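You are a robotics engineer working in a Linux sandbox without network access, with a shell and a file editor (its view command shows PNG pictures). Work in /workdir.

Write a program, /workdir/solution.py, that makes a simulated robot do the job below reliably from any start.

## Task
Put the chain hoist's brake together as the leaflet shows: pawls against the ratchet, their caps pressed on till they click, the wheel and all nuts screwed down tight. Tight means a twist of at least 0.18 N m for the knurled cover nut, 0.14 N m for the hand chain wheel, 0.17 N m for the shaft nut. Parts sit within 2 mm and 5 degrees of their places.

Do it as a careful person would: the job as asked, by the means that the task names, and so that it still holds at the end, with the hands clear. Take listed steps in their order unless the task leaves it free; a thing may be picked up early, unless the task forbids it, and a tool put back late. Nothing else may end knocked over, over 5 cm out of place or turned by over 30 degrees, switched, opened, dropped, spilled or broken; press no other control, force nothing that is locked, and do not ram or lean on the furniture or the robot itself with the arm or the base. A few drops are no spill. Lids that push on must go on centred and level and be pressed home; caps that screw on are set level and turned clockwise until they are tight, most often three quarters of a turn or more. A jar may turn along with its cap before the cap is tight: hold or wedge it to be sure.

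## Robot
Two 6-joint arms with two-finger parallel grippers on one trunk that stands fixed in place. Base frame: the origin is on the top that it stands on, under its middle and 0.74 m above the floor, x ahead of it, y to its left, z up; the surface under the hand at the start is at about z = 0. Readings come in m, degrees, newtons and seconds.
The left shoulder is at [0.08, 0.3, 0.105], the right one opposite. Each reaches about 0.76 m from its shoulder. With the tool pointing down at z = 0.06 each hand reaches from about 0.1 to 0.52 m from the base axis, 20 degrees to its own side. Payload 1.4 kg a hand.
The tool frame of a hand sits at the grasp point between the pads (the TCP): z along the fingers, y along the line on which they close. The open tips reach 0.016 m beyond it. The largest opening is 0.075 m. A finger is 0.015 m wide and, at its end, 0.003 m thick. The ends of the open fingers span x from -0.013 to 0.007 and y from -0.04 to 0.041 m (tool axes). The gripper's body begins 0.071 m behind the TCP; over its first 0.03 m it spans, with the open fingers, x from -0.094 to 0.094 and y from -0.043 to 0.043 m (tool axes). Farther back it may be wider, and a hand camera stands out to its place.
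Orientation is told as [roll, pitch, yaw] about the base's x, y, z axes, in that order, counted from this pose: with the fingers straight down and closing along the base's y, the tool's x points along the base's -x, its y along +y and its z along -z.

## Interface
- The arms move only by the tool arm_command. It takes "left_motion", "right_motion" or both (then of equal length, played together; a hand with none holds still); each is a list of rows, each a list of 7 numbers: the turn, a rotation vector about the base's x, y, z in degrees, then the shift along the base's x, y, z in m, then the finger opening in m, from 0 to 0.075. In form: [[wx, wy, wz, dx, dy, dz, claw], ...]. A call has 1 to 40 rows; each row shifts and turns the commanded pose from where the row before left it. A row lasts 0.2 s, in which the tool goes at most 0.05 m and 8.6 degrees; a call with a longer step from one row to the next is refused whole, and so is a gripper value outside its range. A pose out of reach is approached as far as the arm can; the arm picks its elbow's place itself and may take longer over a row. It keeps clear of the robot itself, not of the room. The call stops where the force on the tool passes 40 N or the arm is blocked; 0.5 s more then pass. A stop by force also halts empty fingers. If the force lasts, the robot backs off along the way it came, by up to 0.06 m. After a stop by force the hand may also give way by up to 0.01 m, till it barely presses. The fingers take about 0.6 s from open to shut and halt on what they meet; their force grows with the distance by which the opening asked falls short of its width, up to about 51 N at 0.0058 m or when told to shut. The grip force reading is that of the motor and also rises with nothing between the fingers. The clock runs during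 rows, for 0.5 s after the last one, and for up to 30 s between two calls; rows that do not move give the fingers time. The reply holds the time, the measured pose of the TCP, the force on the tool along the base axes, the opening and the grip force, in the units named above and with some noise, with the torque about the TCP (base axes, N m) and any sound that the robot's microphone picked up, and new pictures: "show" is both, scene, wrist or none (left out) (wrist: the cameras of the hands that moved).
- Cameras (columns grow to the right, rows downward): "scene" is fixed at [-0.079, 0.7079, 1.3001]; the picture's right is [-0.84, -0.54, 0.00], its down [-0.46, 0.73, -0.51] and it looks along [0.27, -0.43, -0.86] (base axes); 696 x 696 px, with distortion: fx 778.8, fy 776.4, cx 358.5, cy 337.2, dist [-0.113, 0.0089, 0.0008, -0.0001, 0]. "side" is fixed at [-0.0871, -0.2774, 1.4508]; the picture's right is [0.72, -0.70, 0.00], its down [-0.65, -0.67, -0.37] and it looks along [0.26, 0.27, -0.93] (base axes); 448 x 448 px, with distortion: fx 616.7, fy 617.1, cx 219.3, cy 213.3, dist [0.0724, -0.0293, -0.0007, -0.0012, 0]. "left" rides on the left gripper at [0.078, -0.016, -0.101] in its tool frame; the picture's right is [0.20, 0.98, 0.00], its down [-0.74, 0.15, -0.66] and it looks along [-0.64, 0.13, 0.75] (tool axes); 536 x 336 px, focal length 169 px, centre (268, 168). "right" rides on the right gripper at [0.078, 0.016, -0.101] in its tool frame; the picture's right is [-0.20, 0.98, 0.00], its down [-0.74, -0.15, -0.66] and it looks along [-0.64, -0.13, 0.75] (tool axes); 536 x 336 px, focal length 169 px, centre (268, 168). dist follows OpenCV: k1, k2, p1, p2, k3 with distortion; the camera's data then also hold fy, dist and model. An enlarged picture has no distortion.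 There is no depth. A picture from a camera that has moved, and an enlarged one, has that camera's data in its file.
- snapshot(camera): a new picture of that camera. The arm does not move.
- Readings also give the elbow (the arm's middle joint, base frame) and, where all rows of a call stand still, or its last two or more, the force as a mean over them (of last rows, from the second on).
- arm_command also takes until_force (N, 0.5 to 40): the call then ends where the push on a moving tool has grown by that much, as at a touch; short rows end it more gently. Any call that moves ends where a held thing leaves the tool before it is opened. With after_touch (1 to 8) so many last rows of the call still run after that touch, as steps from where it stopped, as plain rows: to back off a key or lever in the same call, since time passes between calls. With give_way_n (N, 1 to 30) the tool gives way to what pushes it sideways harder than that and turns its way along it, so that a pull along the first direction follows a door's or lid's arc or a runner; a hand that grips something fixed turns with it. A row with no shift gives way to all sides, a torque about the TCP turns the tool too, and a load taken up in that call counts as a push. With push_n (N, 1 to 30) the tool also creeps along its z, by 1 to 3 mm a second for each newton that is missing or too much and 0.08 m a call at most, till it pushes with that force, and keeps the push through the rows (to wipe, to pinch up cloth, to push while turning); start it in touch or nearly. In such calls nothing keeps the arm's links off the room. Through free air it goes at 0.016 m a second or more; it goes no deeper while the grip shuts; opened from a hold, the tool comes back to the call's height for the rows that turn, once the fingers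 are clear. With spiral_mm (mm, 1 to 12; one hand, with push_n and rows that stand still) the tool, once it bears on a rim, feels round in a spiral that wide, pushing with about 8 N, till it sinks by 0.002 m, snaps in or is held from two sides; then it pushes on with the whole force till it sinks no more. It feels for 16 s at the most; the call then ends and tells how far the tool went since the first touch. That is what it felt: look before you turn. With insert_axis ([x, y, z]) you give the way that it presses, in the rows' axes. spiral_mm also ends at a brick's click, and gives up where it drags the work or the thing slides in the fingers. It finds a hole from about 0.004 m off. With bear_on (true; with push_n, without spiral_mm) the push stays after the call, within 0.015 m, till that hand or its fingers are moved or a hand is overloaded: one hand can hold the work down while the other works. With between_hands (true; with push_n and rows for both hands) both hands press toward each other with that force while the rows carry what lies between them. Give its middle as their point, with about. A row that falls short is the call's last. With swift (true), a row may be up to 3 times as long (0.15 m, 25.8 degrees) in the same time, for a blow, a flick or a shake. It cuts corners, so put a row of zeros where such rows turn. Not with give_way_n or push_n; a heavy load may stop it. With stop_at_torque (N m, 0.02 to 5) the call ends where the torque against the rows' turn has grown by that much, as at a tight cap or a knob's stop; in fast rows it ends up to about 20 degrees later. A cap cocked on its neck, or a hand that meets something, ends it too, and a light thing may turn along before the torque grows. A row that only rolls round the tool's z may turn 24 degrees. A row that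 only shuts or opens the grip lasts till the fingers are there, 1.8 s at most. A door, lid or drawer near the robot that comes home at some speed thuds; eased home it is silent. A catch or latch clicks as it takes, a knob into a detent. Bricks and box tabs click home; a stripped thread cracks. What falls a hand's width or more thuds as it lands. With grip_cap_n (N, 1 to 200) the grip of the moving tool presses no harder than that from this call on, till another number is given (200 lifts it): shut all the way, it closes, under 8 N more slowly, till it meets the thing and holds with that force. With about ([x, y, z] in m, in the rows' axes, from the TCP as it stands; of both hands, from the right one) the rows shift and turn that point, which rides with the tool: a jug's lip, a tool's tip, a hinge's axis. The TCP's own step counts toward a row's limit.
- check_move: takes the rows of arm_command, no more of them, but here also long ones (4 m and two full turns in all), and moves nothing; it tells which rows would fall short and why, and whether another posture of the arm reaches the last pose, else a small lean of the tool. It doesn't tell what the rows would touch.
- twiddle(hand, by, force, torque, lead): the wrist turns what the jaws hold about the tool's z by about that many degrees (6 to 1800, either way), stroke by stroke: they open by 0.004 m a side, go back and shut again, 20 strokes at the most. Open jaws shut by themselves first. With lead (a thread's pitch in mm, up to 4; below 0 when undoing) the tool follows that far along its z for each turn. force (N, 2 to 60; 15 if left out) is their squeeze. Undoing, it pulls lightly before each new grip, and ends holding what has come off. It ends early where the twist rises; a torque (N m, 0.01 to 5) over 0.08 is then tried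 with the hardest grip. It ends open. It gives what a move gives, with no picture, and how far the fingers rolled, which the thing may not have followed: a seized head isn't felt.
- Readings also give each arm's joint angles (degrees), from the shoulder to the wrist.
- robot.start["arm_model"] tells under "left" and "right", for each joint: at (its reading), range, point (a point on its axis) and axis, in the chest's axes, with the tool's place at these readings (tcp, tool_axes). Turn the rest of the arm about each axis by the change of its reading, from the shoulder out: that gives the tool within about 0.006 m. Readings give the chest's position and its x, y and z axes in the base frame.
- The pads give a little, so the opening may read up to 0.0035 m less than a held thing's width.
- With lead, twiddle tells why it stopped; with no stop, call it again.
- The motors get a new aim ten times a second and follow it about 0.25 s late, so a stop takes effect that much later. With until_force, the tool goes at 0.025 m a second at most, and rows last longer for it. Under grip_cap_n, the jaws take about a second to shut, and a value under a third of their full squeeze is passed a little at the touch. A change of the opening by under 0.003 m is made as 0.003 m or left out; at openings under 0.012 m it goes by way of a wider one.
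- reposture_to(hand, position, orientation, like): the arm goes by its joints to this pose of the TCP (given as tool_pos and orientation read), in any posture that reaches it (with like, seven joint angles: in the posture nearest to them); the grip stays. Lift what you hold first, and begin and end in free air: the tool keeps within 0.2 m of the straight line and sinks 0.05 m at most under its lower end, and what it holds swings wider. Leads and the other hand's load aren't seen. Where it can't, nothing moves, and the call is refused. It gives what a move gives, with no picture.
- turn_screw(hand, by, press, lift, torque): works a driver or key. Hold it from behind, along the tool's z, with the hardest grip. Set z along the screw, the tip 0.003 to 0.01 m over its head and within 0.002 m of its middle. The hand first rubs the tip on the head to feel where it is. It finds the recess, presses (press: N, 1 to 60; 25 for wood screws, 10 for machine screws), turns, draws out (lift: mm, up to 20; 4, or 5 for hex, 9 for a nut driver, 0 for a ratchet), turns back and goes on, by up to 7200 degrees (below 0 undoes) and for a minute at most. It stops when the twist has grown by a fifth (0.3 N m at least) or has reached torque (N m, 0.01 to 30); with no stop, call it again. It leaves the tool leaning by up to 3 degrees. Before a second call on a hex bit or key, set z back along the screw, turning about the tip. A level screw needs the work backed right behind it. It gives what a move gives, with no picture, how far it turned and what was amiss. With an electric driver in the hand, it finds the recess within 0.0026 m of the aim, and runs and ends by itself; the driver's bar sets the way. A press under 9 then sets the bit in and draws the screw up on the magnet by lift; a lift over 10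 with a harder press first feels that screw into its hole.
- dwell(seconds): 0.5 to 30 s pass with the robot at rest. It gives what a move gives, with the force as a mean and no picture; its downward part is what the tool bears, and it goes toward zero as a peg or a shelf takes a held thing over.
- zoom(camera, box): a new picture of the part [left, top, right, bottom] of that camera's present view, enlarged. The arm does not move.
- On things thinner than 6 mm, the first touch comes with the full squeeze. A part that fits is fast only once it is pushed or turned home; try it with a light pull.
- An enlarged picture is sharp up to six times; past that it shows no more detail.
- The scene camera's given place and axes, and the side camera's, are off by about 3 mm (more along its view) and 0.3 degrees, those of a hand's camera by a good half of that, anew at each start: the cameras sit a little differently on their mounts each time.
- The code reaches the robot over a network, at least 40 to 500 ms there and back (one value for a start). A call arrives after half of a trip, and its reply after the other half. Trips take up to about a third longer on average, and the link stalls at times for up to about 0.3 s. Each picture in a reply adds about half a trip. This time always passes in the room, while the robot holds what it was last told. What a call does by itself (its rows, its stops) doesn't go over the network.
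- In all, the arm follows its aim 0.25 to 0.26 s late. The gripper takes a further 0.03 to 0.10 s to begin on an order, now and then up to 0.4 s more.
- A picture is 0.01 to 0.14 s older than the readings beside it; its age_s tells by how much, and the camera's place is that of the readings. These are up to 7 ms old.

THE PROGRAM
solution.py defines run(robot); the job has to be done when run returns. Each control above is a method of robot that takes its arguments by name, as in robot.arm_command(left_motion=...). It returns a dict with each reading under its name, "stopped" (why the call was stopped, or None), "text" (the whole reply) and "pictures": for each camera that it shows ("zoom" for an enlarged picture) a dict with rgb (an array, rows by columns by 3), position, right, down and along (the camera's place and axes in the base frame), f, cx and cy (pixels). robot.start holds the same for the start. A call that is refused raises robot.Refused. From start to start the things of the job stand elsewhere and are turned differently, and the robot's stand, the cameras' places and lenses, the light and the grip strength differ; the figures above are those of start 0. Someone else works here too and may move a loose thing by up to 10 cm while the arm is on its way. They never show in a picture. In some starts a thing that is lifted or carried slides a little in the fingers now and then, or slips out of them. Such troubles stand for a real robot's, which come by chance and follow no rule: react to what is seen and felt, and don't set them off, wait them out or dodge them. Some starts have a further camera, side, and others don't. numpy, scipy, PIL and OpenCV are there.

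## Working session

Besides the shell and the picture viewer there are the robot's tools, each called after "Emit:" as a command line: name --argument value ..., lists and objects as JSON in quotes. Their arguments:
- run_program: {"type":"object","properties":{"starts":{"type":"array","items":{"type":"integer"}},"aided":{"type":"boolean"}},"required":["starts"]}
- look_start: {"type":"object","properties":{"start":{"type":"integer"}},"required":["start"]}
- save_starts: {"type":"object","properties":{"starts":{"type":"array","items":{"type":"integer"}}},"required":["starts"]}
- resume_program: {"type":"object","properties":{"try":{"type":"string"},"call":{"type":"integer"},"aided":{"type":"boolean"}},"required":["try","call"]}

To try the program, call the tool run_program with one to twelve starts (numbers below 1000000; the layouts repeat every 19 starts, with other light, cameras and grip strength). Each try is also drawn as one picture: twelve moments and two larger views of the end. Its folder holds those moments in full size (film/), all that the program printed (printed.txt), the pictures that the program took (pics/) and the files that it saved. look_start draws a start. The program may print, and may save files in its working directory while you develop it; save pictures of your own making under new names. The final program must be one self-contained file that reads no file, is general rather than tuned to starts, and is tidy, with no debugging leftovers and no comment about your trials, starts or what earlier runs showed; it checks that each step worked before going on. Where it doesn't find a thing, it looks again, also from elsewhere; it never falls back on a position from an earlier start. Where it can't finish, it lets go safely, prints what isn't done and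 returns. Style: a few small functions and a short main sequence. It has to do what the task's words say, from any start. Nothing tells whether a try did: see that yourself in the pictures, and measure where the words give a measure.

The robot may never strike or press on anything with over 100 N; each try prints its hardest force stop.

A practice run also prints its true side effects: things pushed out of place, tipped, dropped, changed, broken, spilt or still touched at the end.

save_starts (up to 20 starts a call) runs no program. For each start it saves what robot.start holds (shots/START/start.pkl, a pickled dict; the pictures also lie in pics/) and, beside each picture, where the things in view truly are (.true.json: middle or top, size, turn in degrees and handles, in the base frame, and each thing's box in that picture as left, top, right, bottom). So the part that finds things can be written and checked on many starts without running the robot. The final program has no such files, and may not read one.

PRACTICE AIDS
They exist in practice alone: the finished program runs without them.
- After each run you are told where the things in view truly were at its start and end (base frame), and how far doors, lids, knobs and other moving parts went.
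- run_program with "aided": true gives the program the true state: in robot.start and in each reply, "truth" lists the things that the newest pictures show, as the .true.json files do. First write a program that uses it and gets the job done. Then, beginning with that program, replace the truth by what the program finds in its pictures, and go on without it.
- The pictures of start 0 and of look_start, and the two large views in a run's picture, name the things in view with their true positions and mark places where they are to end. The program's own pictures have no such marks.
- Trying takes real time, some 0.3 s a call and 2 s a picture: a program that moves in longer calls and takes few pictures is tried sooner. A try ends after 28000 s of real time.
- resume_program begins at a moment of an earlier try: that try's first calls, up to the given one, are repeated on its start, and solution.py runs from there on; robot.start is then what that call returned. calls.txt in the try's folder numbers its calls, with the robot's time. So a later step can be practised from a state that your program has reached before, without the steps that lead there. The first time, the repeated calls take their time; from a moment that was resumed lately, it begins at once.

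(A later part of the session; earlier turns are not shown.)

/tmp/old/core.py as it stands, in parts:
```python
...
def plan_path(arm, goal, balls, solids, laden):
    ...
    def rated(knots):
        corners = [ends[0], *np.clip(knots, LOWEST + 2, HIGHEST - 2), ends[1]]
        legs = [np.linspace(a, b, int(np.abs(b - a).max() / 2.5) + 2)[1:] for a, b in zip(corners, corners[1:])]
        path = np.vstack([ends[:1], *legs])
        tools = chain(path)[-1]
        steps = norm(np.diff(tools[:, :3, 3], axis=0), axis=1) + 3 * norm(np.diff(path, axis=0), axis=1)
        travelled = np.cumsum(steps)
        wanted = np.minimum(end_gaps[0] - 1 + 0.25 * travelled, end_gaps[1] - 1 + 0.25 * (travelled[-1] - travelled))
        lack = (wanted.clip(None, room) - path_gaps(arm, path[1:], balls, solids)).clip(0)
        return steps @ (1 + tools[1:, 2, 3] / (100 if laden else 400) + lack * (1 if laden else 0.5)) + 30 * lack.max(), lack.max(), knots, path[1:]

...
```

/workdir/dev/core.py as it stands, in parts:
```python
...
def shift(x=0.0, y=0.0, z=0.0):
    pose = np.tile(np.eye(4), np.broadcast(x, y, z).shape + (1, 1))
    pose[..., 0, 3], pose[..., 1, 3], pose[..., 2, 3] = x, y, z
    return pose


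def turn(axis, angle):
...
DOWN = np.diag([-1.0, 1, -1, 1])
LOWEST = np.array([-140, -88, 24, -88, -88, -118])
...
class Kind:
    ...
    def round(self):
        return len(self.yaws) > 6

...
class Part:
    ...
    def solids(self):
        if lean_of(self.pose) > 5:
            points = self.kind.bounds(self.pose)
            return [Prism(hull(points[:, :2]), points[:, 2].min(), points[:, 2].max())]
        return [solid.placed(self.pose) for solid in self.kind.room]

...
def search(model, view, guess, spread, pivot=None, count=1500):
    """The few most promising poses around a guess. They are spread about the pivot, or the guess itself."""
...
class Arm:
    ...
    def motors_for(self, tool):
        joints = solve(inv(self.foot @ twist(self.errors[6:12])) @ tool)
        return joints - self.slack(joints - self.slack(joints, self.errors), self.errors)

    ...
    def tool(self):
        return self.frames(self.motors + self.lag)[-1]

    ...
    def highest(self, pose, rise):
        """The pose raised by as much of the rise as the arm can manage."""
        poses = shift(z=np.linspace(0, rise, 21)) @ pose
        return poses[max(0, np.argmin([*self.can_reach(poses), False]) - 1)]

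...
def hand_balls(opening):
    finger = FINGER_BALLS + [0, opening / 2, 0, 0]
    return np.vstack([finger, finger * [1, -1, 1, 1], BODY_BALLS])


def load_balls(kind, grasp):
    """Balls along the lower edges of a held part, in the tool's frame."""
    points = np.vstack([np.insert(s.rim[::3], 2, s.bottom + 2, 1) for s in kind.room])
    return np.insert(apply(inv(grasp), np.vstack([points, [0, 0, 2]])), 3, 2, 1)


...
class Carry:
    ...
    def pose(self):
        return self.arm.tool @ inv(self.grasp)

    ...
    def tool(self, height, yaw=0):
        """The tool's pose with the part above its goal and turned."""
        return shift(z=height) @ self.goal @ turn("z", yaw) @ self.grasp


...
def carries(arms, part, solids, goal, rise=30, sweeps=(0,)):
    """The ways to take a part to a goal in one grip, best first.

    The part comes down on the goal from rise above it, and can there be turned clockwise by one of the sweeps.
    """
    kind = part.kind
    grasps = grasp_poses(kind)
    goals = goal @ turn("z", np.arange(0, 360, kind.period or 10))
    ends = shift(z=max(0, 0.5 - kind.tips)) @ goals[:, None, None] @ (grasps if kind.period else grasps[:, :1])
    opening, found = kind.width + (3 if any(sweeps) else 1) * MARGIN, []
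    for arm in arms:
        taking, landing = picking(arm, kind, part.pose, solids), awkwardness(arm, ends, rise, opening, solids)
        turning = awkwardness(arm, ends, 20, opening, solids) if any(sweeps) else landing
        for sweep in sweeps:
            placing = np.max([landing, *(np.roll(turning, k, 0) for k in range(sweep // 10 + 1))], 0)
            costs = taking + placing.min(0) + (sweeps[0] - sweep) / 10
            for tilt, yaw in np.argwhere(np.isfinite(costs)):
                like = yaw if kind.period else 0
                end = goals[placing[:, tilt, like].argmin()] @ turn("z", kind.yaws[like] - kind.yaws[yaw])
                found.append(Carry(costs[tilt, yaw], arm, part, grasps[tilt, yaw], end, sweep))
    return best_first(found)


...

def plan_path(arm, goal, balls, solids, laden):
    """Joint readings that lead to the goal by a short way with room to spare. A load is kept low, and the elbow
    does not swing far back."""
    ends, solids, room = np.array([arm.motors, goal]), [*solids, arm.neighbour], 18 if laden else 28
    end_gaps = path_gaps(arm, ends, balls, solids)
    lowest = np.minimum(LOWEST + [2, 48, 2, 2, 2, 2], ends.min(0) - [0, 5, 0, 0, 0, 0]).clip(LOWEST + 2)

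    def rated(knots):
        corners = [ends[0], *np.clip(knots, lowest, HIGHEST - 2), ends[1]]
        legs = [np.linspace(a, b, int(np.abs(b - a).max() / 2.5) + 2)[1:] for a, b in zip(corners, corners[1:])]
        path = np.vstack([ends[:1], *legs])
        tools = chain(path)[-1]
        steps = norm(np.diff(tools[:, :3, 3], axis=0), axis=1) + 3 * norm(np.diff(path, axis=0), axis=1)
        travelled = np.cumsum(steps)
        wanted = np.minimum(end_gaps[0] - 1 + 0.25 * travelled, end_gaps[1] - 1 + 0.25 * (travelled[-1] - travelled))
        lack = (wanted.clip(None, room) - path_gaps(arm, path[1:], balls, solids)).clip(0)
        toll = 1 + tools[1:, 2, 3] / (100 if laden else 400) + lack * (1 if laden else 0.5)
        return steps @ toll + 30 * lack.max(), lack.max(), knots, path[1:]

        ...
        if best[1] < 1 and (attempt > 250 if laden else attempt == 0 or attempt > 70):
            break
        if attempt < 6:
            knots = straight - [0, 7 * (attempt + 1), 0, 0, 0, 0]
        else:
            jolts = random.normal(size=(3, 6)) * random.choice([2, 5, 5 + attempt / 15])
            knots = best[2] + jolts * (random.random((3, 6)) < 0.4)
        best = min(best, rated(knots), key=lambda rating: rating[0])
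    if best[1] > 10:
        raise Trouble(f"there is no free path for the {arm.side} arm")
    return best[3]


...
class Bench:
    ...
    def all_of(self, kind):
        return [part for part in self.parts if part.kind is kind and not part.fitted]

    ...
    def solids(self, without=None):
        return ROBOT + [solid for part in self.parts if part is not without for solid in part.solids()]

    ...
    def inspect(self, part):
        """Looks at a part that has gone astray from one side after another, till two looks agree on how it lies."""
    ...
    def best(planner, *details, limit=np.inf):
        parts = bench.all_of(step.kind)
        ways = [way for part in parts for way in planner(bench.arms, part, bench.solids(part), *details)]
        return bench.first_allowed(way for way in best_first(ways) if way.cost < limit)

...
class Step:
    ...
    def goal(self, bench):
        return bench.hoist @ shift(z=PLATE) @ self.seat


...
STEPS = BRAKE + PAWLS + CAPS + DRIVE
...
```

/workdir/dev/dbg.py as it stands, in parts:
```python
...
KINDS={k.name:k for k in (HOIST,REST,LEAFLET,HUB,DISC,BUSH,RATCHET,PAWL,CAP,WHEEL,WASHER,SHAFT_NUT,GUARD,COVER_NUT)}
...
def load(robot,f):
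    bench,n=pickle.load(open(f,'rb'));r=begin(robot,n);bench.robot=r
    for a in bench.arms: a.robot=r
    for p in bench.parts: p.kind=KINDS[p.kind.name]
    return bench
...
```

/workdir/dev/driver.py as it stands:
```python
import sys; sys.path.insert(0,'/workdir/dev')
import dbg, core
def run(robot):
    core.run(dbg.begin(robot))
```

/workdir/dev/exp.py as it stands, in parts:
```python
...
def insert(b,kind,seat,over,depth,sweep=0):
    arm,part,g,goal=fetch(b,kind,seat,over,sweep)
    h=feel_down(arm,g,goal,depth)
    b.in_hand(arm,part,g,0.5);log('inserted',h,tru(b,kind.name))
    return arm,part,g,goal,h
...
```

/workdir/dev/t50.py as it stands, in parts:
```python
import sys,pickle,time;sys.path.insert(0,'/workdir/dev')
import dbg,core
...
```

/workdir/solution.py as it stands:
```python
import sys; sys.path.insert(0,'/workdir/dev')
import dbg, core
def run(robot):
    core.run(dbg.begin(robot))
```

```bash
cd /workdir; ls runs/*/ck_SURVEYED.pkl | tail -40 | tr '\n' ' '; cat > /tmp/pp.py <<'E'
import sys,glob,re,inspect; sys.path.insert(0,'/workdir/dev')
from dbg import *
import core
src=inspect.getsource(core.plan_path).replace('return best[3]','return best').replace('best[1] > 10','False')
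ns=dict(vars(core));exec(src,ns);new=ns['plan_path']
ns2=dict(vars(core));exec(src.replace('np.clip(knots, lowest,','np.clip(knots, LOWEST + 2,'),ns2);old=ns2['plan_path']
files={}
for f in sorted(glob.glob('/workdir/runs/*/ck_SURVEYED.pkl')): files[int(re.search(r'start(\d+)',f)[1])%19]=f
for k in map(int,sys.argv[1:]):
    if k not in files: continue
    try: b,n=pickle.load(open(files[k],'rb'))
    except Exception as e: print(k,e);continue
    for p in b.parts: p.kind=KINDS[p.kind.name]
    for a in b.arms: a.caution=0
    res=[]
    for step in [STEPS[i] for i in (0,5,7,9,12,13)]:
        for part in b.all_of(step.kind):
            ways=carries(b.arms,part,b.solids(part),step.goal(b),step.rise,step.sweeps)
            for arm in b.arms:
                w=next((w for w in ways if w.arm is arm and w.cost<9),None)
                if not w: continue
                park=arm.motors_for(shift(90, 640 * arm.outward, 140) @ turn("z", 85 * arm.outward) @ turn("y", -12) @ DOWN)
                q1=arm.motors_for(arm.highest(part.pose@w.grasp,50));q0=arm.motors_for(arm.highest(part.pose@w.grasp,30));q2=arm.motors_for(arm.highest(w.tool(step.clear),11))
                for a_,b_,laden in ((park,q1,False),(q0,q2,True),(q2,park,False)):
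                    arm.motors=a_;balls=hand_balls(part.kind.width if laden else 75)
                    if laden: balls=np.vstack([balls,load_balls(part.kind,w.grasp)])
                    r=[f(arm,b_,balls,b.solids(part if laden else None),laden) for f in (old,new)]
                    res.append((r[0][1],r[1][1],r[0][3][:,1].min(),r[1][3][:,1].min(),r[0][0],r[1][0]))
                    if r[1][1]>3: print('   ',k,part.kind.name,arm.side,laden,a_.round(),b_.round(),np.round(res[-1],1))
    res=np.array(res);print(k,len(res),'max lack',res[:,:2].max(0),'min lift',res[:,2:4].min(0),'cost',res[:,4:].mean(0).round(),flush=True)
E
(OMP_NUM_THREADS=1 timeout 560 python3 /tmp/pp.py 18 1 4 3 8 > /tmp/o1 2>&1 &) ; OMP_NUM_THREADS=1 timeout 560 python3 /tmp/pp.py 10 2 7 13 9 > /tmp/o2 2>&1; sleep 5; cat /tmp/o1 /tmp/o2
```

```text
runs/037_start9/ck_SURVEYED.pkl runs/038_start0/ck_SURVEYED.pkl runs/038_start1/ck_SURVEYED.pkl runs/038_start10/ck_SURVEYED.pkl runs/038_start13/ck_SURVEYED.pkl runs/038_start4/ck_SURVEYED.pkl runs/038_start8/ck_SURVEYED.pkl runs/039_start1/ck_SURVEYED.pkl runs/039_start10/ck_SURVEYED.pkl runs/039_start13/ck_SURVEYED.pkl runs/039_start8/ck_SURVEYED.pkl runs/040_start0/ck_SURVEYED.pkl runs/040_start13/ck_SURVEYED.pkl runs/040_start3/ck_SURVEYED.pkl runs/040_start8/ck_SURVEYED.pkl runs/041_start10/ck_SURVEYED.pkl runs/041_start12/ck_SURVEYED.pkl runs/041_start14/ck_SURVEYED.pkl runs/041_start15/ck_SURVEYED.pkl runs/041_start4/ck_SURVEYED.pkl runs/041_start6/ck_SURVEYED.pkl runs/043_start141/ck_SURVEYED.pkl runs/043_start143/ck_SURVEYED.pkl runs/043_start145/ck_SURVEYED.pkl runs/043_start147/ck_SURVEYED.pkl runs/043_start148/ck_SURVEYED.pkl runs/043_start149/ck_SURVEYED.pkl runs/043_start150/ck_SURVEYED.pkl runs/043_start151/ck_SURVEYED.pkl runs/044_start191/ck_SURVEYED.pkl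 runs/044_start192/ck_SURVEYED.pkl runs/044_start195/ck_SURVEYED.pkl runs/044_start197/ck_SURVEYED.pkl runs/044_start199/ck_SURVEYED.pkl runs/044_start200/ck_SURVEYED.pkl runs/044_start201/ck_SURVEYED.pkl runs/044_start203/ck_SURVEYED.pkl runs/044_start204/ck_SURVEYED.pkl runs/044_start208/ck_SURVEYED.pkl runs/049_start322/ck_SURVEYED.pkl 18 30 max lack [8.75 0.96] min lift [-41.61 -40.  ] cost [1932. 1923.]
1 24 max lack [0.48 0.72] min lift [-29.02 -29.18] cost [1718. 1719.]
    4 pawl right False [23. 22. 73. 81. 16. 81.] [-84.  12.  85.  69.  -0.   0.] [   0.     4.4  -12.3    3.9 2004.2 1718.7]
4 30 max lack [1.33 4.35] min lift [-37.82 -40.  ] cost [1636. 1616.]
    3 wheel guard right True [  -3.  -19.  138.   72.  -28. -106.] [52. 37. 42. 80. 19. 32.] [   1.3    3.7  -23.8  -17.6 2918.9 2995.3]
3 27 max lack [1.32 3.68] min lift [-31.22 -30.51] cost [1899. 1892.]
8 30 max lack [0.9  0.89] min lift [-32.13 -40.  ] cost [1621. 1621.]
    10 pawl left False [-29.  25.  69.  83.   9.  90.] [85. 13. 84. 68.  0.  3.] [   7.9    6.9   13.5   13.5 2001.8 1867.6]
10 33 max lack [9.85 6.93] min lift [-33.9  -30.47] cost [1968. 1945.]
2 24 max lack [0.29 0.96] min lift [-26.76 -26.76] cost [1737. 1714.]
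7 30 max lack [0.82 0.28] min lift [-28.87 -40.  ] cost [1528. 1552.]
    13 wheel guard left True [ 42.  49.  53.  47. -24. -39.] [-45.   7.  83.  59. -25. -41.] [   1.     4.8   -0.2   -8.5 3340.1 3792.1]
13 33 max lack [1.   4.81] min lift [-35.86 -35.86] cost [1855. 1894.]
9 27 max lack [1.84 0.51] min lift [-29.65 -29.65] cost [1900. 1891.]
```

```bash
cd /workdir; df -h /workdir /tmp | tail -2; du -sh runs; cmp dev/driver.py solution.py && echo driver
```

```text
/dev/vda        252G   27G   55G  34% /
/dev/vda        252G   27G   55G  34% /
26G	runs
driver
```

Emit:
run_program --starts '[381,382,384,385,389,390,391,392,395,396,397,398]'

```text
start 381: the program ran to its end; ended at 1897 s after 1187 calls; force stops 0; side effects: none; picture: runs/050_start381/film.png
truly, at the start (base frame, m): brake hub middle [0.187, 0.467, 0.03], turned -81.0 degrees; friction disc middle [0.276, 0.485, 0.023], turned -81.0 degrees; friction disc middle [0.29, 0.4, 0.023], turned -81.0 degrees; bronze bush middle [0.201, 0.389, 0.024], turned -81.0 degrees; ratchet ring middle [0.305, 0.313, 0.024], turned -81.0 degrees; check washer middle [0.213, 0.315, 0.023], turned -81.0 degrees; pawl middle [0.215, 0.072, 0.004], turned -118.0 degrees; pawl middle [0.21, -0.046, 0.004], turned -68.0 degrees; wheel guard middle [0.57, -0.104, 0.009], turned -80.0 degrees; pawl cap middle [0.165, -0.077, 0.006], turned 2.0 degrees; knurled cover nut middle [0.276, -0.206, 0.007], turned 167.0 degrees; pawl cap middle [0.195, -0.188, 0.006], turned 109.0 degrees; knurled cover nut middle [0.366, -0.233, 0.007], turned -144.0 degrees; hand chain wheel middle [0.347, -0.082, 0.02], turned -99.0 degrees; shaft nut middle [0.23, 0.197, 0.006], turned -146.0 degrees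; brake parts rest middle [0.246, 0.391, 0.011], turned -81.0 degrees
truly, at the end (base frame, m): brake hub middle [0.36, 0.15, 0.094], turned 169.0 degrees; friction disc middle [0.361, 0.151, 0.093], turned -152.0 degrees; friction disc middle [0.36, 0.15, 0.102], turned -167.0 degrees; bronze bush middle [0.361, 0.151, 0.097], turned 169.0 degrees; ratchet ring middle [0.361, 0.151, 0.097], turned -62.0 degrees; check washer middle [0.36, 0.149, 0.146], turned -70.0 degrees; pawl middle [0.399, 0.157, 0.097], turned 91.0 degrees; pawl middle [0.322, 0.143, 0.097], turned -89.0 degrees; wheel guard middle [0.36, 0.151, 0.156], turned -90.0 degrees; pawl cap middle [0.407, 0.15, 0.107], turned 41.0 degrees; knurled cover nut middle [0.36, 0.22, 0.171], turned 177.0 degrees; pawl cap middle [0.313, 0.15, 0.107], turned 149.0 degrees; knurled cover nut middle [0.36, 0.08, 0.171], turned -76.0 degrees; hand chain wheel middle [0.36, 0.15, 0.123], turned 0.0 degrees; shaft nut middle [0.36, 0.15, 0.153], turned 32.0 degrees; chalk flask middle [0.1, -0.88, 0.051], turned -90.0 degrees

start 382: the program ran to its end; ended at 1654 s after 1033 calls; force stops 0; side effects: none; picture: runs/050_start382/film.png
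truly, at the start (base frame, m): brake hub middle [0.204, 0.489, 0.03], turned -83.0 degrees; friction disc middle [0.293, 0.503, 0.023], turned -83.0 degrees; friction disc middle [0.304, 0.418, 0.023], turned -83.0 degrees; bronze bush middle [0.215, 0.41, 0.024], turned -83.0 degrees; ratchet ring middle [0.316, 0.33, 0.024], turned -83.0 degrees; check washer middle [0.224, 0.335, 0.023], turned -83.0 degrees; pawl middle [0.204, 0.047, 0.004], turned -124.0 degrees; pawl middle [0.23, -0.057, 0.004], turned -60.0 degrees; wheel guard middle [0.582, -0.061, 0.009], turned 106.0 degrees; pawl cap middle [0.21, -0.185, 0.006], turned -3.0 degrees; knurled cover nut middle [0.303, -0.204, 0.007], turned -97.0 degrees; pawl cap middle [0.196, -0.123, 0.006], turned 153.0 degrees; knurled cover nut middle [0.459, -0.119, 0.007], turned 0.0 degrees; hand chain wheel middle [0.356, -0.064, 0.02], turned -5.0 degrees; shaft nut middle [0.168, -0.015, 0.006], turned -19.0 degrees; brake parts rest middle [0.26, 0.41, 0.011], turned -83.0 degrees
truly, at the end (base frame, m): brake hub middle [0.36, 0.15, 0.094], turned -156.0 degrees; friction disc middle [0.361, 0.15, 0.093], turned -150.0 degrees; friction disc middle [0.36, 0.15, 0.102], turned -158.0 degrees; bronze bush middle [0.36, 0.151, 0.097], turned 174.0 degrees; ratchet ring middle [0.36, 0.152, 0.097], turned -143.0 degrees; check washer middle [0.361, 0.15, 0.146], turned -178.0 degrees; pawl middle [0.322, 0.143, 0.097], turned -89.0 degrees; pawl middle [0.399, 0.157, 0.097], turned 92.0 degrees; wheel guard middle [0.36, 0.151, 0.156], turned 90.0 degrees; pawl cap middle [0.313, 0.15, 0.107], turned 32.0 degrees; knurled cover nut middle [0.36, 0.22, 0.171], turned -5.0 degrees; pawl cap middle [0.407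, 0.15, 0.107], turned -158.0 degrees; knurled cover nut middle [0.36, 0.08, 0.171], turned 56.0 degrees; hand chain wheel middle [0.36, 0.15, 0.123], turned 63.0 degrees; shaft nut middle [0.36, 0.15, 0.153], turned 84.0 degrees; chalk flask middle [0.1, -0.88, 0.051], turned -90.0 degrees
Mishap: there is no way to grip the wheel guard.

start 384: the program ran to its end; ended at 1893 s after 1037 calls; force stops 0; side effects: none; picture: runs/050_start384/film.png
truly, at the start (base frame, m): brake hub middle [0.168, 0.175, 0.03], turned -65.0 degrees; friction disc middle [0.248, 0.217, 0.023], turned -65.0 degrees; friction disc middle [0.285, 0.139, 0.023], turned -65.0 degrees; bronze bush middle [0.202, 0.103, 0.024], turned -65.0 degrees; ratchet ring middle [0.323, 0.059, 0.024], turned -65.0 degrees; check washer middle [0.235, 0.035, 0.023], turned -65.0 degrees; pawl middle [0.252, -0.279, 0.004], turned -109.0 degrees; pawl middle [0.227, -0.337, 0.004], turned -84.0 degrees; wheel guard middle [0.421, -0.551, 0.009], turned 92.0 degrees; pawl cap middle [0.25, -0.399, 0.006], turned -159.0 degrees; knurled cover nut middle [0.344, -0.429, 0.007], turned 25.0 degrees; pawl cap middle [0.224, -0.501, 0.006], turned -177.0 degrees; knurled cover nut middle [0.208, -0.446, 0.007], turned -33.0 degrees; hand chain wheel middle [0.437, -0.338, 0.02], turned -91.0 degrees; shaft nut middle [0.153, -0.224, 0.006], turned -151.0 degrees; brake parts rest middle [0.245, 0.118, 0.011], turned -65.0 degrees
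truly, at the end (base frame, m): brake hub middle [0.36, -0.15, 0.094], turned -107.0 degrees; friction disc middle [0.36, -0.15, 0.102], turned -117.0 degrees; friction disc middle [0.361, -0.149, 0.093], turned -116.0 degrees; bronze bush middle [0.36, -0.15, 0.097], turned -109.0 degrees; ratchet ring middle [0.36, -0.15, 0.097], turned -120.0 degrees; check washer middle [0.361, -0.15, 0.146], turned -140.0 degrees; pawl middle [0.322, -0.157, 0.097], turned -88.0 degrees; pawl middle [0.399, -0.143, 0.097], turned 92.0 degrees; wheel guard middle [0.359, -0.149, 0.156], turned -90.0 degrees; pawl cap middle [0.313, -0.15, 0.107], turned -64.0 degrees; knurled cover nut middle [0.36, -0.08, 0.171], turned 146.0 degrees; pawl cap middle [0.407, -0.15, 0.107], turned -101.0 degrees; knurled cover nut middle [0.36, -0.22, 0.171], turned 133.0 degrees; hand chain wheel middle [0.36, -0.15, 0.123], turned -10.0 degrees; shaft nut middle [0.36, -0.15, 0.153], turned -37.0 degrees
Mishap: the pawl is not where it was.
Mishap: the right arm is kept from its way.

start 385: the program ran to its end; ended at 2220 s after 1237 calls; force stops 0; side effects: none; picture: runs/050_start385/film.png
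truly, at the start (base frame, m): brake hub middle [0.338, 0.421, 0.03], turned -94.0 degrees; friction disc middle [0.428, 0.418, 0.023], turned -94.0 degrees; friction disc middle [0.422, 0.332, 0.023], turned -94.0 degrees; bronze bush middle [0.332, 0.341, 0.024], turned -94.0 degrees; ratchet ring middle [0.416, 0.243, 0.024], turned -94.0 degrees; check washer middle [0.327, 0.266, 0.023], turned -94.0 degrees; pawl middle [0.2, -0.046, 0.004], turned -63.0 degrees; pawl middle [0.367, -0.109, 0.004], turned -116.0 degrees; wheel guard middle [0.594, -0.266, 0.009], turned -3.0 degrees; pawl cap middle [0.155, -0.237, 0.006], turned -164.0 degrees; knurled cover nut middle [0.307, -0.248, 0.007], turned 11.0 degrees; pawl cap middle [0.227, -0.192, 0.006], turned 2.0 degrees; knurled cover nut middle [0.202, -0.362, 0.007], turned 164.0 degrees; hand chain wheel middle [0.492, -0.053, 0.02], turned -126.0 degrees; shaft nut middle [0.179, -0.108, 0.006], turned -47.0 degrees; brake parts rest middle [0.377, 0.333, 0.011], turned -94.0 degrees
truly, at the end (base frame, m): brake hub middle [0.36, 0.05, 0.094], turned -160.0 degrees; friction disc middle [0.361, 0.05, 0.093], turned 174.0 degrees; friction disc middle [0.36, 0.049, 0.102], turned -175.0 degrees; bronze bush middle [0.36, 0.05, 0.097], turned -177.0 degrees; ratchet ring middle [0.36, 0.049, 0.097], turned -100.0 degrees; check washer middle [0.36, 0.049, 0.146], turned -64.0 degrees; pawl middle [0.399, 0.057, 0.097], turned 91.0 degrees; pawl middle [0.321, 0.043, 0.097], turned -89.0 degrees; wheel guard middle [0.359, 0.049, 0.156], turned 90.0 degrees; pawl cap middle [0.313, 0.05, 0.107], turned -82.0 degrees; knurled cover nut middle [0.36, 0.12, 0.171], turned 100.0 degrees; pawl cap middle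 [0.407, 0.05, 0.107], turned 36.0 degrees; knurled cover nut middle [0.36, -0.02, 0.171], turned -24.0 degrees; hand chain wheel middle [0.36, 0.05, 0.123], turned -61.0 degrees; shaft nut middle [0.36, 0.05, 0.153], turned 73.0 degrees; chalk flask middle [0.1, -0.98, 0.051], turned -90.0 degrees
Mishap: the pawl cap is not where it was.
Mishap: the pawl cap is not well in the hand.

start 389: the program ran to its end; ended at 2403 s after 1192 calls; force stops 0; side effects: none; picture: runs/050_start389/film.png
truly, at the start (base frame, m): brake hub middle [0.368, 0.575, 0.03], turned -106.0 degrees; friction disc middle [0.455, 0.553, 0.023], turned -106.0 degrees; friction disc middle [0.432, 0.47, 0.023], turned -106.0 degrees; bronze bush middle [0.346, 0.498, 0.024], turned -106.0 degrees; ratchet ring middle [0.408, 0.385, 0.024], turned -106.0 degrees; check washer middle [0.326, 0.426, 0.023], turned -106.0 degrees; pawl middle [0.203, -0.014, 0.004], turned -72.0 degrees; pawl middle [0.25, -0.111, 0.004], turned -65.0 degrees; wheel guard middle [0.572, -0.21, 0.009], turned 32.0 degrees; pawl cap middle [0.138, -0.152, 0.006], turned 130.0 degrees; knurled cover nut middle [0.417, -0.178, 0.007], turned 163.0 degrees; pawl cap middle [0.218, -0.331, 0.006], turned 32.0 degrees; knurled cover nut middle [0.355, -0.271, 0.007], turned -49.0 degrees; hand chain wheel middle [0.441, -0.037, 0.02], turned 128.0 degrees; shaft nut middle [0.317, -0.021, 0.006], turned 30.0 degrees; brake parts rest middle [0.388, 0.481, 0.011], turned -106.0 degrees
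truly, at the end (base frame, m): brake hub middle [0.36, 0.15, 0.094], turned -180.0 degrees; friction disc middle [0.36, 0.15, 0.102], turned -163.0 degrees; friction disc middle [0.36, 0.15, 0.093], turned -157.0 degrees; bronze bush middle [0.36, 0.15, 0.097], turned -169.0 degrees; ratchet ring middle [0.361, 0.15, 0.097], turned -140.0 degrees; check washer middle [0.36, 0.15, 0.146], turned -171.0 degrees; pawl middle [0.398, 0.157, 0.097], turned 91.0 degrees; pawl middle [0.322, 0.143, 0.097], turned -88.0 degrees; wheel guard middle [0.36, 0.15, 0.156], turned 90.0 degrees; pawl cap middle [0.407, 0.15, 0.107], turned -98.0 degrees; knurled cover nut middle [0.36, 0.22, 0.171], turned -111.0 degrees; pawl cap middle [0.313, 0.15, 0.107], turned 163.0 degrees; knurled cover nut middle [0.36, 0.08, 0.171], turned 34.0 degrees; hand chain wheel middle [0.36, 0.15, 0.123], turned -180.0 degrees; shaft nut middle [0.36, 0.15, 0.153], turned 143.0 degrees; chalk flask middle [0.1, -0.88, 0.051], turned -90.0 degrees
Mishap: the left arm was stopped on its way: stopped in row 6 (left hand): the held thing left the tool; the commanded pose is now the measured one.
Mishap: there is no way to grip the pawl.
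Mishap: the hand chain wheel is not well in the hand.

start 390: the program ran to its end; ended at 1609 s after 995 calls; force stops 0; side effects: none; picture: runs/050_start390/film.png
truly, at the start (base frame, m): brake hub middle [0.45, 0.483, 0.03], turned -126.0 degrees; friction disc middle [0.525, 0.433, 0.023], turned -126.0 degrees; friction disc middle [0.474, 0.363, 0.023], turned -126.0 degrees; bronze bush middle [0.403, 0.419, 0.024], turned -126.0 degrees; ratchet ring middle [0.422, 0.291, 0.024], turned -126.0 degrees; check washer middle [0.359, 0.358, 0.023], turned -126.0 degrees; pawl middle [0.182, 0.178, 0.004], turned -102.0 degrees; pawl middle [0.241, 0.008, 0.004], turned -149.0 degrees; wheel guard middle [0.241, -0.272, 0.009], turned -44.0 degrees; pawl cap middle [0.16, -0.023, 0.006], turned -137.0 degrees; knurled cover nut middle [0.125, -0.054, 0.007], turned -151.0 degrees; pawl cap middle [0.065, -0.106, 0.006], turned -124.0 degrees; knurled cover nut middle [0.139, -0.157, 0.007], turned 143.0 degrees; hand chain wheel middle [0.27, -0.098, 0.02], turned -138.0 degrees; shaft nut middle [0.239, 0.223, 0.006], turned 158.0 degrees; brake parts rest middle [0.437, 0.388, 0.011], turned -126.0 degrees
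truly, at the end (base frame, m): brake hub middle [0.361, 0.134, 0.094], turned 172.0 degrees; friction disc middle [0.361, 0.134, 0.102], turned -170.0 degrees; friction disc middle [0.361, 0.134, 0.093], turned -172.0 degrees; bronze bush middle [0.361, 0.134, 0.097], turned -175.0 degrees; ratchet ring middle [0.361, 0.134, 0.097], turned -165.0 degrees; check washer middle [0.36, 0.134, 0.146], turned -176.0 degrees; pawl middle [0.329, 0.157, 0.097], turned -133.0 degrees; wheel guard middle [0.361, 0.135, 0.156], turned 45.0 degrees; knurled cover nut middle [0.41, 0.184, 0.171], turned -12.0 degrees; knurled cover nut middle [0.311, 0.085, 0.171], turned -73.0 degrees; hand chain wheel middle [0.361, 0.134, 0.123], turned -65.0 degrees; shaft nut middle [0.361, 0.134, 0.153], turned 148.0 degrees; tool holder leaflet middle [-0.255, -0.65, 0.133], turned -135.0 degrees
Mishap: the shaft nut is not well in the hand.
Mishap: the wheel guard is not where it was.
Mishap: the right arm was stopped on its way: stopped in row 10 (right hand): the held thing left the tool; the commanded pose is now the measured one.

start 391: the program ran to its end; ended at 2124 s after 1272 calls; force stops 0; side effects: none; picture: runs/050_start391/film.png
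truly, at the start (base frame, m): brake hub middle [0.291, 0.444, 0.03], turned -81.0 degrees; friction disc middle [0.379, 0.46, 0.023], turned -81.0 degrees; friction disc middle [0.392, 0.375, 0.023], turned -81.0 degrees; bronze bush middle [0.303, 0.365, 0.024], turned -81.0 degrees; ratchet ring middle [0.405, 0.287, 0.024], turned -81.0 degrees; check washer middle [0.314, 0.291, 0.023], turned -81.0 degrees; pawl middle [0.255, -0.084, 0.004], turned -80.0 degrees; pawl middle [0.19, -0.052, 0.004], turned -59.0 degrees; wheel guard middle [0.489, -0.182, 0.009], turned 109.0 degrees; pawl cap middle [0.175, -0.177, 0.006], turned 72.0 degrees; knurled cover nut middle [0.398, -0.256, 0.007], turned -152.0 degrees; pawl cap middle [0.172, -0.239, 0.006], turned 173.0 degrees; knurled cover nut middle [0.314, -0.391, 0.007], turned 109.0 degrees; hand chain wheel middle [0.351, -0.145, 0.02], turned -96.0 degrees; shaft nut middle [0.105, 0.063, 0.006], turned 126.0 degrees; brake parts rest middle [0.348, 0.367, 0.011], turned -81.0 degrees
truly, at the end (base frame, m): brake hub middle [0.36, 0.05, 0.094], turned -150.0 degrees; friction disc middle [0.36, 0.049, 0.093], turned 171.0 degrees; friction disc middle [0.36, 0.05, 0.102], turned 80.0 degrees; bronze bush middle [0.36, 0.05, 0.097], turned 78.0 degrees; ratchet ring middle [0.359, 0.05, 0.098], turned 155.0 degrees; check washer middle [0.36, 0.049, 0.146], turned -61.0 degrees; pawl middle [0.399, 0.057, 0.097], turned 92.0 degrees; wheel guard middle [0.36, 0.051, 0.156], turned -90.0 degrees; knurled cover nut middle [0.36, 0.12, 0.171], turned -82.0 degrees; knurled cover nut middle [0.36, -0.02, 0.171], turned -107.0 degrees; hand chain wheel middle [0.36, 0.05, 0.123], turned -70.0 degrees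; chalk flask middle [0.1, -0.98, 0.051], turned -90.0 degrees; brake parts rest middle [0.348, 0.367, 0.011], turned -81.0 degrees; pocket tape middle [0.1, -1.055, 0.015], turned -90.0 degrees; chalk reel middle [0.01, -1.05, 0.016], turned -90.0 degrees
Mishap: the ratchet ring does not sit right.
Mishap: the ratchet ring does not sit right.
Mishap: the right arm cannot reach there.
Mishap: the right arm cannot reach there.
Mishap: the right arm was stopped on its way: stopped in row 5 (right hand): the held thing left the tool; the commanded pose is now the measured one.
Mishap: the knurled cover nut is not well in the hand.

start 392: the program ran to its end; ended at 1637 s after 1060 calls; force stops 0; side effects: none; picture: runs/050_start392/film.png
truly, at the start (base frame, m): brake hub middle [0.24, 0.404, 0.03], turned -69.0 degrees; friction disc middle [0.323, 0.439, 0.023], turned -69.0 degrees; friction disc middle [0.354, 0.359, 0.023], turned -69.0 degrees; bronze bush middle [0.268, 0.329, 0.024], turned -69.0 degrees; ratchet ring middle [0.385, 0.275, 0.024], turned -69.0 degrees; check washer middle [0.295, 0.259, 0.023], turned -69.0 degrees; pawl middle [0.212, -0.128, 0.004], turned -84.0 degrees; pawl middle [0.235, -0.187, 0.004], turned -126.0 degrees; wheel guard middle [0.588, -0.149, 0.009], turned -121.0 degrees; pawl cap middle [0.097, -0.123, 0.006], turned -73.0 degrees; knurled cover nut middle [0.332, -0.263, 0.007], turned -120.0 degrees; pawl cap middle [0.15, -0.286, 0.006], turned -74.0 degrees; knurled cover nut middle [0.346, -0.322, 0.007], turned 173.0 degrees; hand chain wheel middle [0.368, -0.138, 0.02], turned 20.0 degrees; shaft nut middle [0.241, -0.038, 0.006], turned 104.0 degrees; brake parts rest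 middle [0.312, 0.341, 0.011], turned -69.0 degrees
truly, at the end (base frame, m): brake hub middle [0.36, 0.05, 0.094], turned -175.0 degrees; friction disc middle [0.361, 0.05, 0.102], turned -180.0 degrees; friction disc middle [0.36, 0.05, 0.093], turned -96.0 degrees; bronze bush middle [0.361, 0.049, 0.097], turned -83.0 degrees; ratchet ring middle [0.361, 0.05, 0.097], turned -106.0 degrees; check washer middle [0.36, 0.049, 0.146], turned -80.0 degrees; pawl middle [0.398, 0.057, 0.097], turned 93.0 degrees; pawl middle [0.321, 0.043, 0.097], turned -89.0 degrees; wheel guard middle [0.36, 0.051, 0.156], turned -90.0 degrees; pawl cap middle [0.407, 0.05, 0.107], turned -13.0 degrees; knurled cover nut middle [0.36, 0.12, 0.171], turned -13.0 degrees; pawl cap middle [0.313, 0.05, 0.107], turned 15.0 degrees; knurled cover nut middle [0.36, -0.02, 0.171], turned -104.0 degrees; hand chain wheel middle [0.36, 0.05, 0.123], turned 50.0 degrees; shaft nut middle [0.36, 0.05, 0.153], turned -167.0 degrees; chalk flask middle [0.1, -0.98, 0.051], turned -90.0 degrees
Mishap: the pawl does not sit right.

start 395: the program ran to its end; ended at 1925 s after 1043 calls; force stops 0; side effects: none; picture: runs/050_start395/film.png
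truly, at the start (base frame, m): brake hub middle [0.37, 0.443, 0.03], turned -90.0 degrees; friction disc middle [0.46, 0.447, 0.023], turned -90.0 degrees; friction disc middle [0.461, 0.361, 0.023], turned -90.0 degrees; bronze bush middle [0.371, 0.363, 0.024], turned -90.0 degrees; ratchet ring middle [0.462, 0.272, 0.024], turned -90.0 degrees; check washer middle [0.372, 0.288, 0.023], turned -90.0 degrees; pawl middle [0.196, -0.021, 0.004], turned -85.0 degrees; pawl middle [0.198, -0.106, 0.004], turned -114.0 degrees; wheel guard middle [0.392, -0.348, 0.009], turned -108.0 degrees; pawl cap middle [0.194, -0.216, 0.006], turned -161.0 degrees; knurled cover nut middle [0.234, -0.261, 0.007], turned 177.0 degrees; pawl cap middle [0.228, -0.166, 0.006], turned -66.0 degrees; knurled cover nut middle [0.276, -0.336, 0.007], turned 109.0 degrees; hand chain wheel middle [0.416, -0.148, 0.02], turned 177.0 degrees; shaft nut middle [0.149, 0.097, 0.006], turned -28.0 degrees; brake parts rest middle [0.416, 0.358, 0.011], turned -90.0 degrees
truly, at the end (base frame, m): brake hub middle [0.36, 0.05, 0.094], turned -161.0 degrees; friction disc middle [0.361, 0.051, 0.093], turned 177.0 degrees; friction disc middle [0.36, 0.051, 0.102], turned -179.0 degrees; ratchet ring middle [0.361, 0.051, 0.097], turned -103.0 degrees; check washer middle [0.36, 0.05, 0.146], turned -79.0 degrees; pawl middle [0.322, 0.043, 0.097], turned -89.0 degrees; pawl middle [0.398, 0.057, 0.097], turned 93.0 degrees; wheel guard middle [0.36, 0.051, 0.156], turned -90.0 degrees; pawl cap middle [0.313, 0.05, 0.107], turned -119.0 degrees; knurled cover nut middle [0.36, 0.12, 0.171], turned -81.0 degrees; pawl cap middle [0.407, 0.05, 0.107], turned -19.0 degrees; knurled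 cover nut middle [0.36, -0.02, 0.171], turned -107.0 degrees; hand chain wheel middle [0.36, 0.05, 0.123], turned -137.0 degrees; shaft nut middle [0.36, 0.05, 0.153], turned 133.0 degrees; chalk flask middle [0.1, -0.98, 0.051], turned -90.0 degrees; pocket tape middle [0.1, -1.055, 0.015], turned -90.0 degrees
Mishap: the pawl is not where it was.

start 396: the program ran to its end; ended at 1809 s after 1188 calls; force stops 0; side effects: none; picture: runs/050_start396/film.png
truly, at the start (base frame, m): brake hub middle [0.257, 0.378, 0.03], turned -75.0 degrees; friction disc middle [0.343, 0.405, 0.023], turned -75.0 degrees; friction disc middle [0.365, 0.322, 0.023], turned -75.0 degrees; bronze bush middle [0.278, 0.301, 0.024], turned -75.0 degrees; ratchet ring middle [0.389, 0.236, 0.024], turned -75.0 degrees; check washer middle [0.297, 0.229, 0.023], turned -75.0 degrees; pawl middle [0.307, -0.156, 0.004], turned -63.0 degrees; pawl middle [0.357, -0.092, 0.004], turned -88.0 degrees; wheel guard middle [0.276, -0.428, 0.009], turned -164.0 degrees; pawl cap middle [0.261, -0.28, 0.006], turned 32.0 degrees; knurled cover nut middle [0.472, -0.24, 0.007], turned -142.0 degrees; pawl cap middle [0.252, -0.197, 0.006], turned -116.0 degrees; knurled cover nut middle [0.307, -0.256, 0.007], turned 152.0 degrees; hand chain wheel middle [0.449, -0.111, 0.02], turned -6.0 degrees; shaft nut middle [0.175, -0.009, 0.006], turned -78.0 degrees; brake parts rest middle [0.322, 0.308, 0.011], turned -75.0 degrees
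truly, at the end (base frame, m): brake hub middle [0.36, 0.05, 0.094], turned -111.0 degrees; friction disc middle [0.361, 0.05, 0.102], turned -175.0 degrees; friction disc middle [0.361, 0.05, 0.093], turned -94.0 degrees; bronze bush middle [0.361, 0.05, 0.097], turned -81.0 degrees; ratchet ring middle [0.361, 0.05, 0.097], turned -107.0 degrees; check washer middle [0.36, 0.05, 0.146], turned -61.0 degrees; pawl middle [0.398, 0.057, 0.097], turned 92.0 degrees; pawl middle [0.322, 0.043, 0.097], turned -89.0 degrees; wheel guard middle [0.36, 0.051, 0.156], turned -90.0 degrees; pawl cap middle [0.313, 0.05, 0.107], turned 36.0 degrees; knurled cover nut middle [0.36, -0.02, 0.171], turned -58.0 degrees; knurled cover nut middle [0.36, 0.12, 0.171], turned -114.0 degrees; hand chain wheel middle [0.36, 0.05, 0.123], turned 59.0 degrees; shaft nut middle [0.36, 0.05, 0.153], turned 13.0 degrees; chalk flask middle [0.1, -0.98, 0.051], turned -90.0 degrees; brake parts rest middle [0.322, 0.308, 0.011], turned -75.0 degrees
Mishap: the brake hub is not well in the hand.
Mishap: the pawl does not sit right.
Mishap: the check washer does not go over its pin.

start 397: the program ran to its end; ended at 1804 s after 1097 calls; force stops 0; side effects: none; picture: runs/050_start397/film.png
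truly, at the start (base frame, m): brake hub middle [0.25, 0.417, 0.03], turned -68.0 degrees; friction disc middle [0.332, 0.454, 0.023], turned -68.0 degrees; friction disc middle [0.364, 0.374, 0.023], turned -68.0 degrees; bronze bush middle [0.28, 0.343, 0.024], turned -68.0 degrees; ratchet ring middle [0.398, 0.292, 0.024], turned -68.0 degrees; check washer middle [0.308, 0.273, 0.023], turned -68.0 degrees; pawl middle [0.217, -0.004, 0.004], turned -73.0 degrees; pawl middle [0.277, -0.11, 0.004], turned -67.0 degrees; wheel guard middle [0.5, -0.321, 0.009], turned -87.0 degrees; pawl cap middle [0.113, -0.195, 0.006], turned 115.0 degrees; knurled cover nut middle [0.182, -0.125, 0.007], turned -106.0 degrees; pawl cap middle [0.236, -0.337, 0.006], turned 86.0 degrees; knurled cover nut middle [0.424, -0.337, 0.007], turned 165.0 degrees; hand chain wheel middle [0.411, -0.132, 0.02], turned -82.0 degrees; shaft nut middle [0.156, 0.046, 0.006], turned -143.0 degrees; brake parts rest middle [0.323, 0.355, 0.011], turned -68.0 degrees
truly, at the end (base frame, m): brake hub middle [0.36, 0.05, 0.094], turned -110.0 degrees; friction disc middle [0.36, 0.05, 0.102], turned -176.0 degrees; friction disc middle [0.361, 0.05, 0.093], turned -95.0 degrees; bronze bush middle [0.361, 0.05, 0.097], turned -81.0 degrees; ratchet ring middle [0.361, 0.05, 0.097], turned -101.0 degrees; check washer middle [0.36, 0.049, 0.146], turned -80.0 degrees; pawl middle [0.322, 0.043, 0.097], turned -88.0 degrees; pawl middle [0.398, 0.057, 0.097], turned 92.0 degrees; wheel guard middle [0.359, 0.051, 0.156], turned 90.0 degrees; pawl cap middle [0.313, 0.05, 0.107], turned -141.0 degrees; knurled cover nut middle [0.36, 0.12, 0.171], turned -13.0 degrees; knurled cover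 nut middle [0.36, -0.02, 0.171], turned -105.0 degrees; hand chain wheel middle [0.36, 0.05, 0.123], turned 0.0 degrees; shaft nut middle [0.36, 0.05, 0.153], turned 12.0 degrees; chalk flask middle [0.1, -0.98, 0.051], turned -90.0 degrees; brake parts rest middle [0.323, 0.355, 0.011], turned -68.0 degrees
Mishap: the pawl does not sit right.
Mishap: the pawl is not where it was.
Mishap: the pawl cap is not between the fingers.
Mishap: the pawl cap is not between the fingers.

start 398: the program ran to its end; ended at 1626 s after 963 calls; force stops 0; side effects: none; picture: runs/050_start398/film.png
truly, at the start (base frame, m): brake hub middle [0.522, 0.569, 0.03], turned -162.0 degrees; friction disc middle [0.553, 0.485, 0.023], turned -162.0 degrees; friction disc middle [0.471, 0.458, 0.023], turned -162.0 degrees; bronze bush middle [0.446, 0.544, 0.024], turned -162.0 degrees; ratchet ring middle [0.387, 0.43, 0.024], turned -162.0 degrees; check washer middle [0.375, 0.521, 0.023], turned -162.0 degrees; pawl middle [0.2, 0.244, 0.004], turned -126.0 degrees; pawl middle [0.114, 0.187, 0.004], turned -113.0 degrees; wheel guard middle [0.18, -0.148, 0.009], turned -132.0 degrees; pawl cap middle [0.07, 0.074, 0.006], turned 98.0 degrees; knurled cover nut middle [0.207, -0.008, 0.007], turned 129.0 degrees; pawl cap middle [0.002, -0.08, 0.006], turned -55.0 degrees; knurled cover nut middle [0.116, -0.017, 0.007], turned -155.0 degrees; hand chain wheel middle [0.384, 0.008, 0.02], turned -65.0 degrees; shaft nut middle [0.277, 0.368, 0.006], turned -90.0 degrees; brake parts rest middle [0.455, 0.5, 0.011], turned -162.0 degrees
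truly, at the end (base frame, m): brake hub middle [0.361, 0.205, 0.094], turned 150.0 degrees; friction disc middle [0.361, 0.205, 0.102], turned 154.0 degrees; friction disc middle [0.361, 0.205, 0.093], turned 138.0 degrees; bronze bush middle [0.361, 0.205, 0.097], turned 144.0 degrees; ratchet ring middle [0.361, 0.205, 0.097], turned 173.0 degrees; check washer middle [0.361, 0.204, 0.146], turned 142.0 degrees; pawl middle [0.393, 0.183, 0.097], turned 44.0 degrees; pawl middle [0.328, 0.227, 0.097], turned -133.0 degrees; wheel guard middle [0.361, 0.205, 0.156], turned 45.0 degrees; pawl cap middle [0.394, 0.172, 0.107], turned -147.0 degrees; knurled cover nut middle [0.41, 0.255, 0.171], turned -115.0 degrees; pawl cap middle [0.327, 0.238, 0.107], turned 122.0 degrees; knurled cover nut middle [0.311, 0.156, 0.171], turned -35.0 degrees; hand chain wheel middle [0.361, 0.205, 0.123], turned 5.0 degrees; shaft nut middle [0.361, 0.205, 0.153], turned -82.0 degrees; tool holder leaflet middle [-0.255, -0.579, 0.133], turned -135.0 degrees
```

```bash
cd /workdir; for s in 382 384 389 391 396 397; do echo == $s; grep -n "FETCH\|RELAY\|PULL\|TROUBLE\|TURNOVER\|REGRIP" runs/050_start$s/dev.txt | cut -c1-170 | grep -B2 -A2 TROUBLE; done
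```

```text
== 382
366:581 766.0 FETCH check washer left 2.4 tilt 25 sweep 0
387:618 802.5 FETCH shaft nut left 2.8 tilt 30 sweep 120
427:735 1059.8 TROUBLE there is no way to grip the wheel guard wheel guard
428:737 1059.8 PULL wheel guard right 7.4 [524.72 -56.08]
434:757 1108.3 FETCH wheel guard right 7.1 tilt 45 sweep 0
== 384
188:250 339.6 FETCH pawl right 4.3 tilt 20 sweep 0
221:313 444.0 FETCH pawl right 3.8 tilt 20 sweep 0
223:315 451.9 TROUBLE the pawl is not where it was pawl
227:329 531.9 FETCH pawl left 3.1 tilt 35 sweep 0
265:389 621.9 FETCH pawl cap right 1.6 tilt 20 sweep 0
--
360:568 910.8 FETCH check washer right 1.9 tilt 25 sweep 0
387:615 978.7 FETCH shaft nut right 6.5 tilt 30 sweep 120
389:618 986.2 TROUBLE the right arm is kept from its way shaft nut
394:643 1065.0 RELAY shaft nut right 12.7 [ 329.26 -299.47]
406:667 1103.9 FETCH shaft nut right 2.6 tilt 25 sweep 120
== 389
223:308 402.4 FETCH pawl left 2.4 tilt 20 sweep 0
250:351 463.6 FETCH pawl left 2.7 tilt 25 sweep 0
255:368 487.4 TROUBLE the left arm was stopped on its way: stopped in row 6 (left hand): the held thing left the tool; the commanded pose is now the measured one pawl
259:381 543.5 PULL pawl right 1.1 [202.13  47.15]
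265:399 640.7 PULL pawl right 1.1 [192.66  42.18]
--
283:458 905.7 PULL pawl left 1.1 [156.96  24.46]
289:475 974.6 PULL pawl left 1.1 [155.56  17.29]
298:501 1124.2 TROUBLE there is no way to grip the pawl pawl
299:504 1143.4 FETCH pawl left 2.5 tilt 20 sweep 0
323:543 1184.5 FETCH pawl cap left 3.1 tilt 30 sweep 0
345:591 1248.2 FETCH pawl cap right 3.2 tilt 30 sweep 0
377:637 1309.8 FETCH hand chain wheel left 3.1 tilt 30 sweep 120
381:650 1328.3 TROUBLE the hand chain wheel is not well in the hand hand chain wheel
386:667 1384.9 FETCH hand chain wheel left 3.6 tilt 40 sweep 120
423:755 1543.9 FETCH check washer left 1.9 tilt 25 sweep 0
== 391
116:154 199.2 FETCH bronze bush left 2.6 tilt 25 sweep 0
143:201 251.2 FETCH ratchet ring left 1.7 tilt 25 sweep 0
175:253 332.4 TROUBLE the ratchet ring does not sit right ratchet ring
180:262 348.9 REGRIP ratchet ring left 1.7 tilt 25
197:292 386.5 TROUBLE the ratchet ring does not sit right ratchet ring
202:301 404.8 REGRIP ratchet ring left 2.0 tilt 25
215:325 429.6 FETCH friction disc left 2.5 tilt 25 sweep 0
--
487:889 1362.5 FETCH knurled cover nut left 6.9 tilt 45 sweep 120
526:1011 1620.4 FETCH knurled cover nut right 5.6 tilt 40 sweep 120
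553:1067 1700.4 TROUBLE the right arm cannot reach there knurled cover nut
558:1087 1746.7 FETCH knurled cover nut right 5.2 tilt 40 sweep 120
586:1130 1816.5 TROUBLE the right arm cannot reach there knurled cover nut
587:1133 1820.4 TROUBLE the right arm was stopped on its way: stopped in row 5 (right hand): the held thing left the tool; the commanded pose is now the measured one knur
591:1146 1860.8 FETCH knurled cover nut right 5.2 tilt 40 sweep 120
595:1161 1880.1 TROUBLE the knurled cover nut is not well in the hand knurled cover nut
600:1171 1901.5 REGRIP knurled cover nut right 5.5 tilt 40
== 396
50:40 44.4 FETCH brake hub left 1.9 tilt 25 sweep 0
54:51 75.4 TROUBLE the brake hub is not well in the hand brake hub
58:63 89.6 FETCH brake hub left 1.9 tilt 25 sweep 0
84:105 137.4 FETCH friction disc left 2.0 tilt 25 sweep 0
--
170:230 259.4 FETCH friction disc left 2.5 tilt 25 sweep 0
194:270 307.0 FETCH pawl right 5.8 tilt 40 sweep 0
224:335 382.2 TROUBLE the pawl does not sit right pawl
229:343 387.6 REGRIP pawl left 4.3 tilt 20
244:366 406.7 FETCH pawl left 3.9 tilt 15 sweep 0
--
322:496 559.6 FETCH hand chain wheel right 6.5 tilt 40 sweep 90
372:634 760.3 FETCH check washer left 2.3 tilt 25 sweep 0
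408:708 889.2 TROUBLE the check washer does not go over its pin check washer
412:732 942.2 FETCH check washer left 2.3 tilt 30 sweep 0
439:784 1012.3 FETCH shaft nut left 3.6 tilt 35 sweep 120
== 397
166:211 244.8 FETCH friction disc left 2.5 tilt 25 sweep 0
190:251 292.7 FETCH pawl right 5.6 tilt 30 sweep 0
218:298 352.6 TROUBLE the pawl does not sit right pawl
223:308 375.7 REGRIP pawl left 3.8 tilt 20
240:333 415.8 FETCH pawl left 2.5 tilt 25 sweep 0
243:339 422.9 TROUBLE the pawl is not where it was pawl
247:353 499.0 FETCH pawl left 2.5 tilt 25 sweep 0
271:395 548.3 FETCH pawl cap right 2.9 tilt 25 sweep 0
293:434 595.5 FETCH pawl cap left 6.1 tilt 35 sweep 0
296:446 613.8 TROUBLE the pawl cap is not between the fingers pawl cap
300:462 665.2 FETCH pawl cap left 5.9 tilt 30 sweep 0
303:474 684.5 TROUBLE the pawl cap is not between the fingers pawl cap
307:486 717.8 FETCH pawl cap left 6.6 tilt 35 sweep 0
339:534 783.6 FETCH hand chain wheel right 6.1 tilt 35 sweep 90
```

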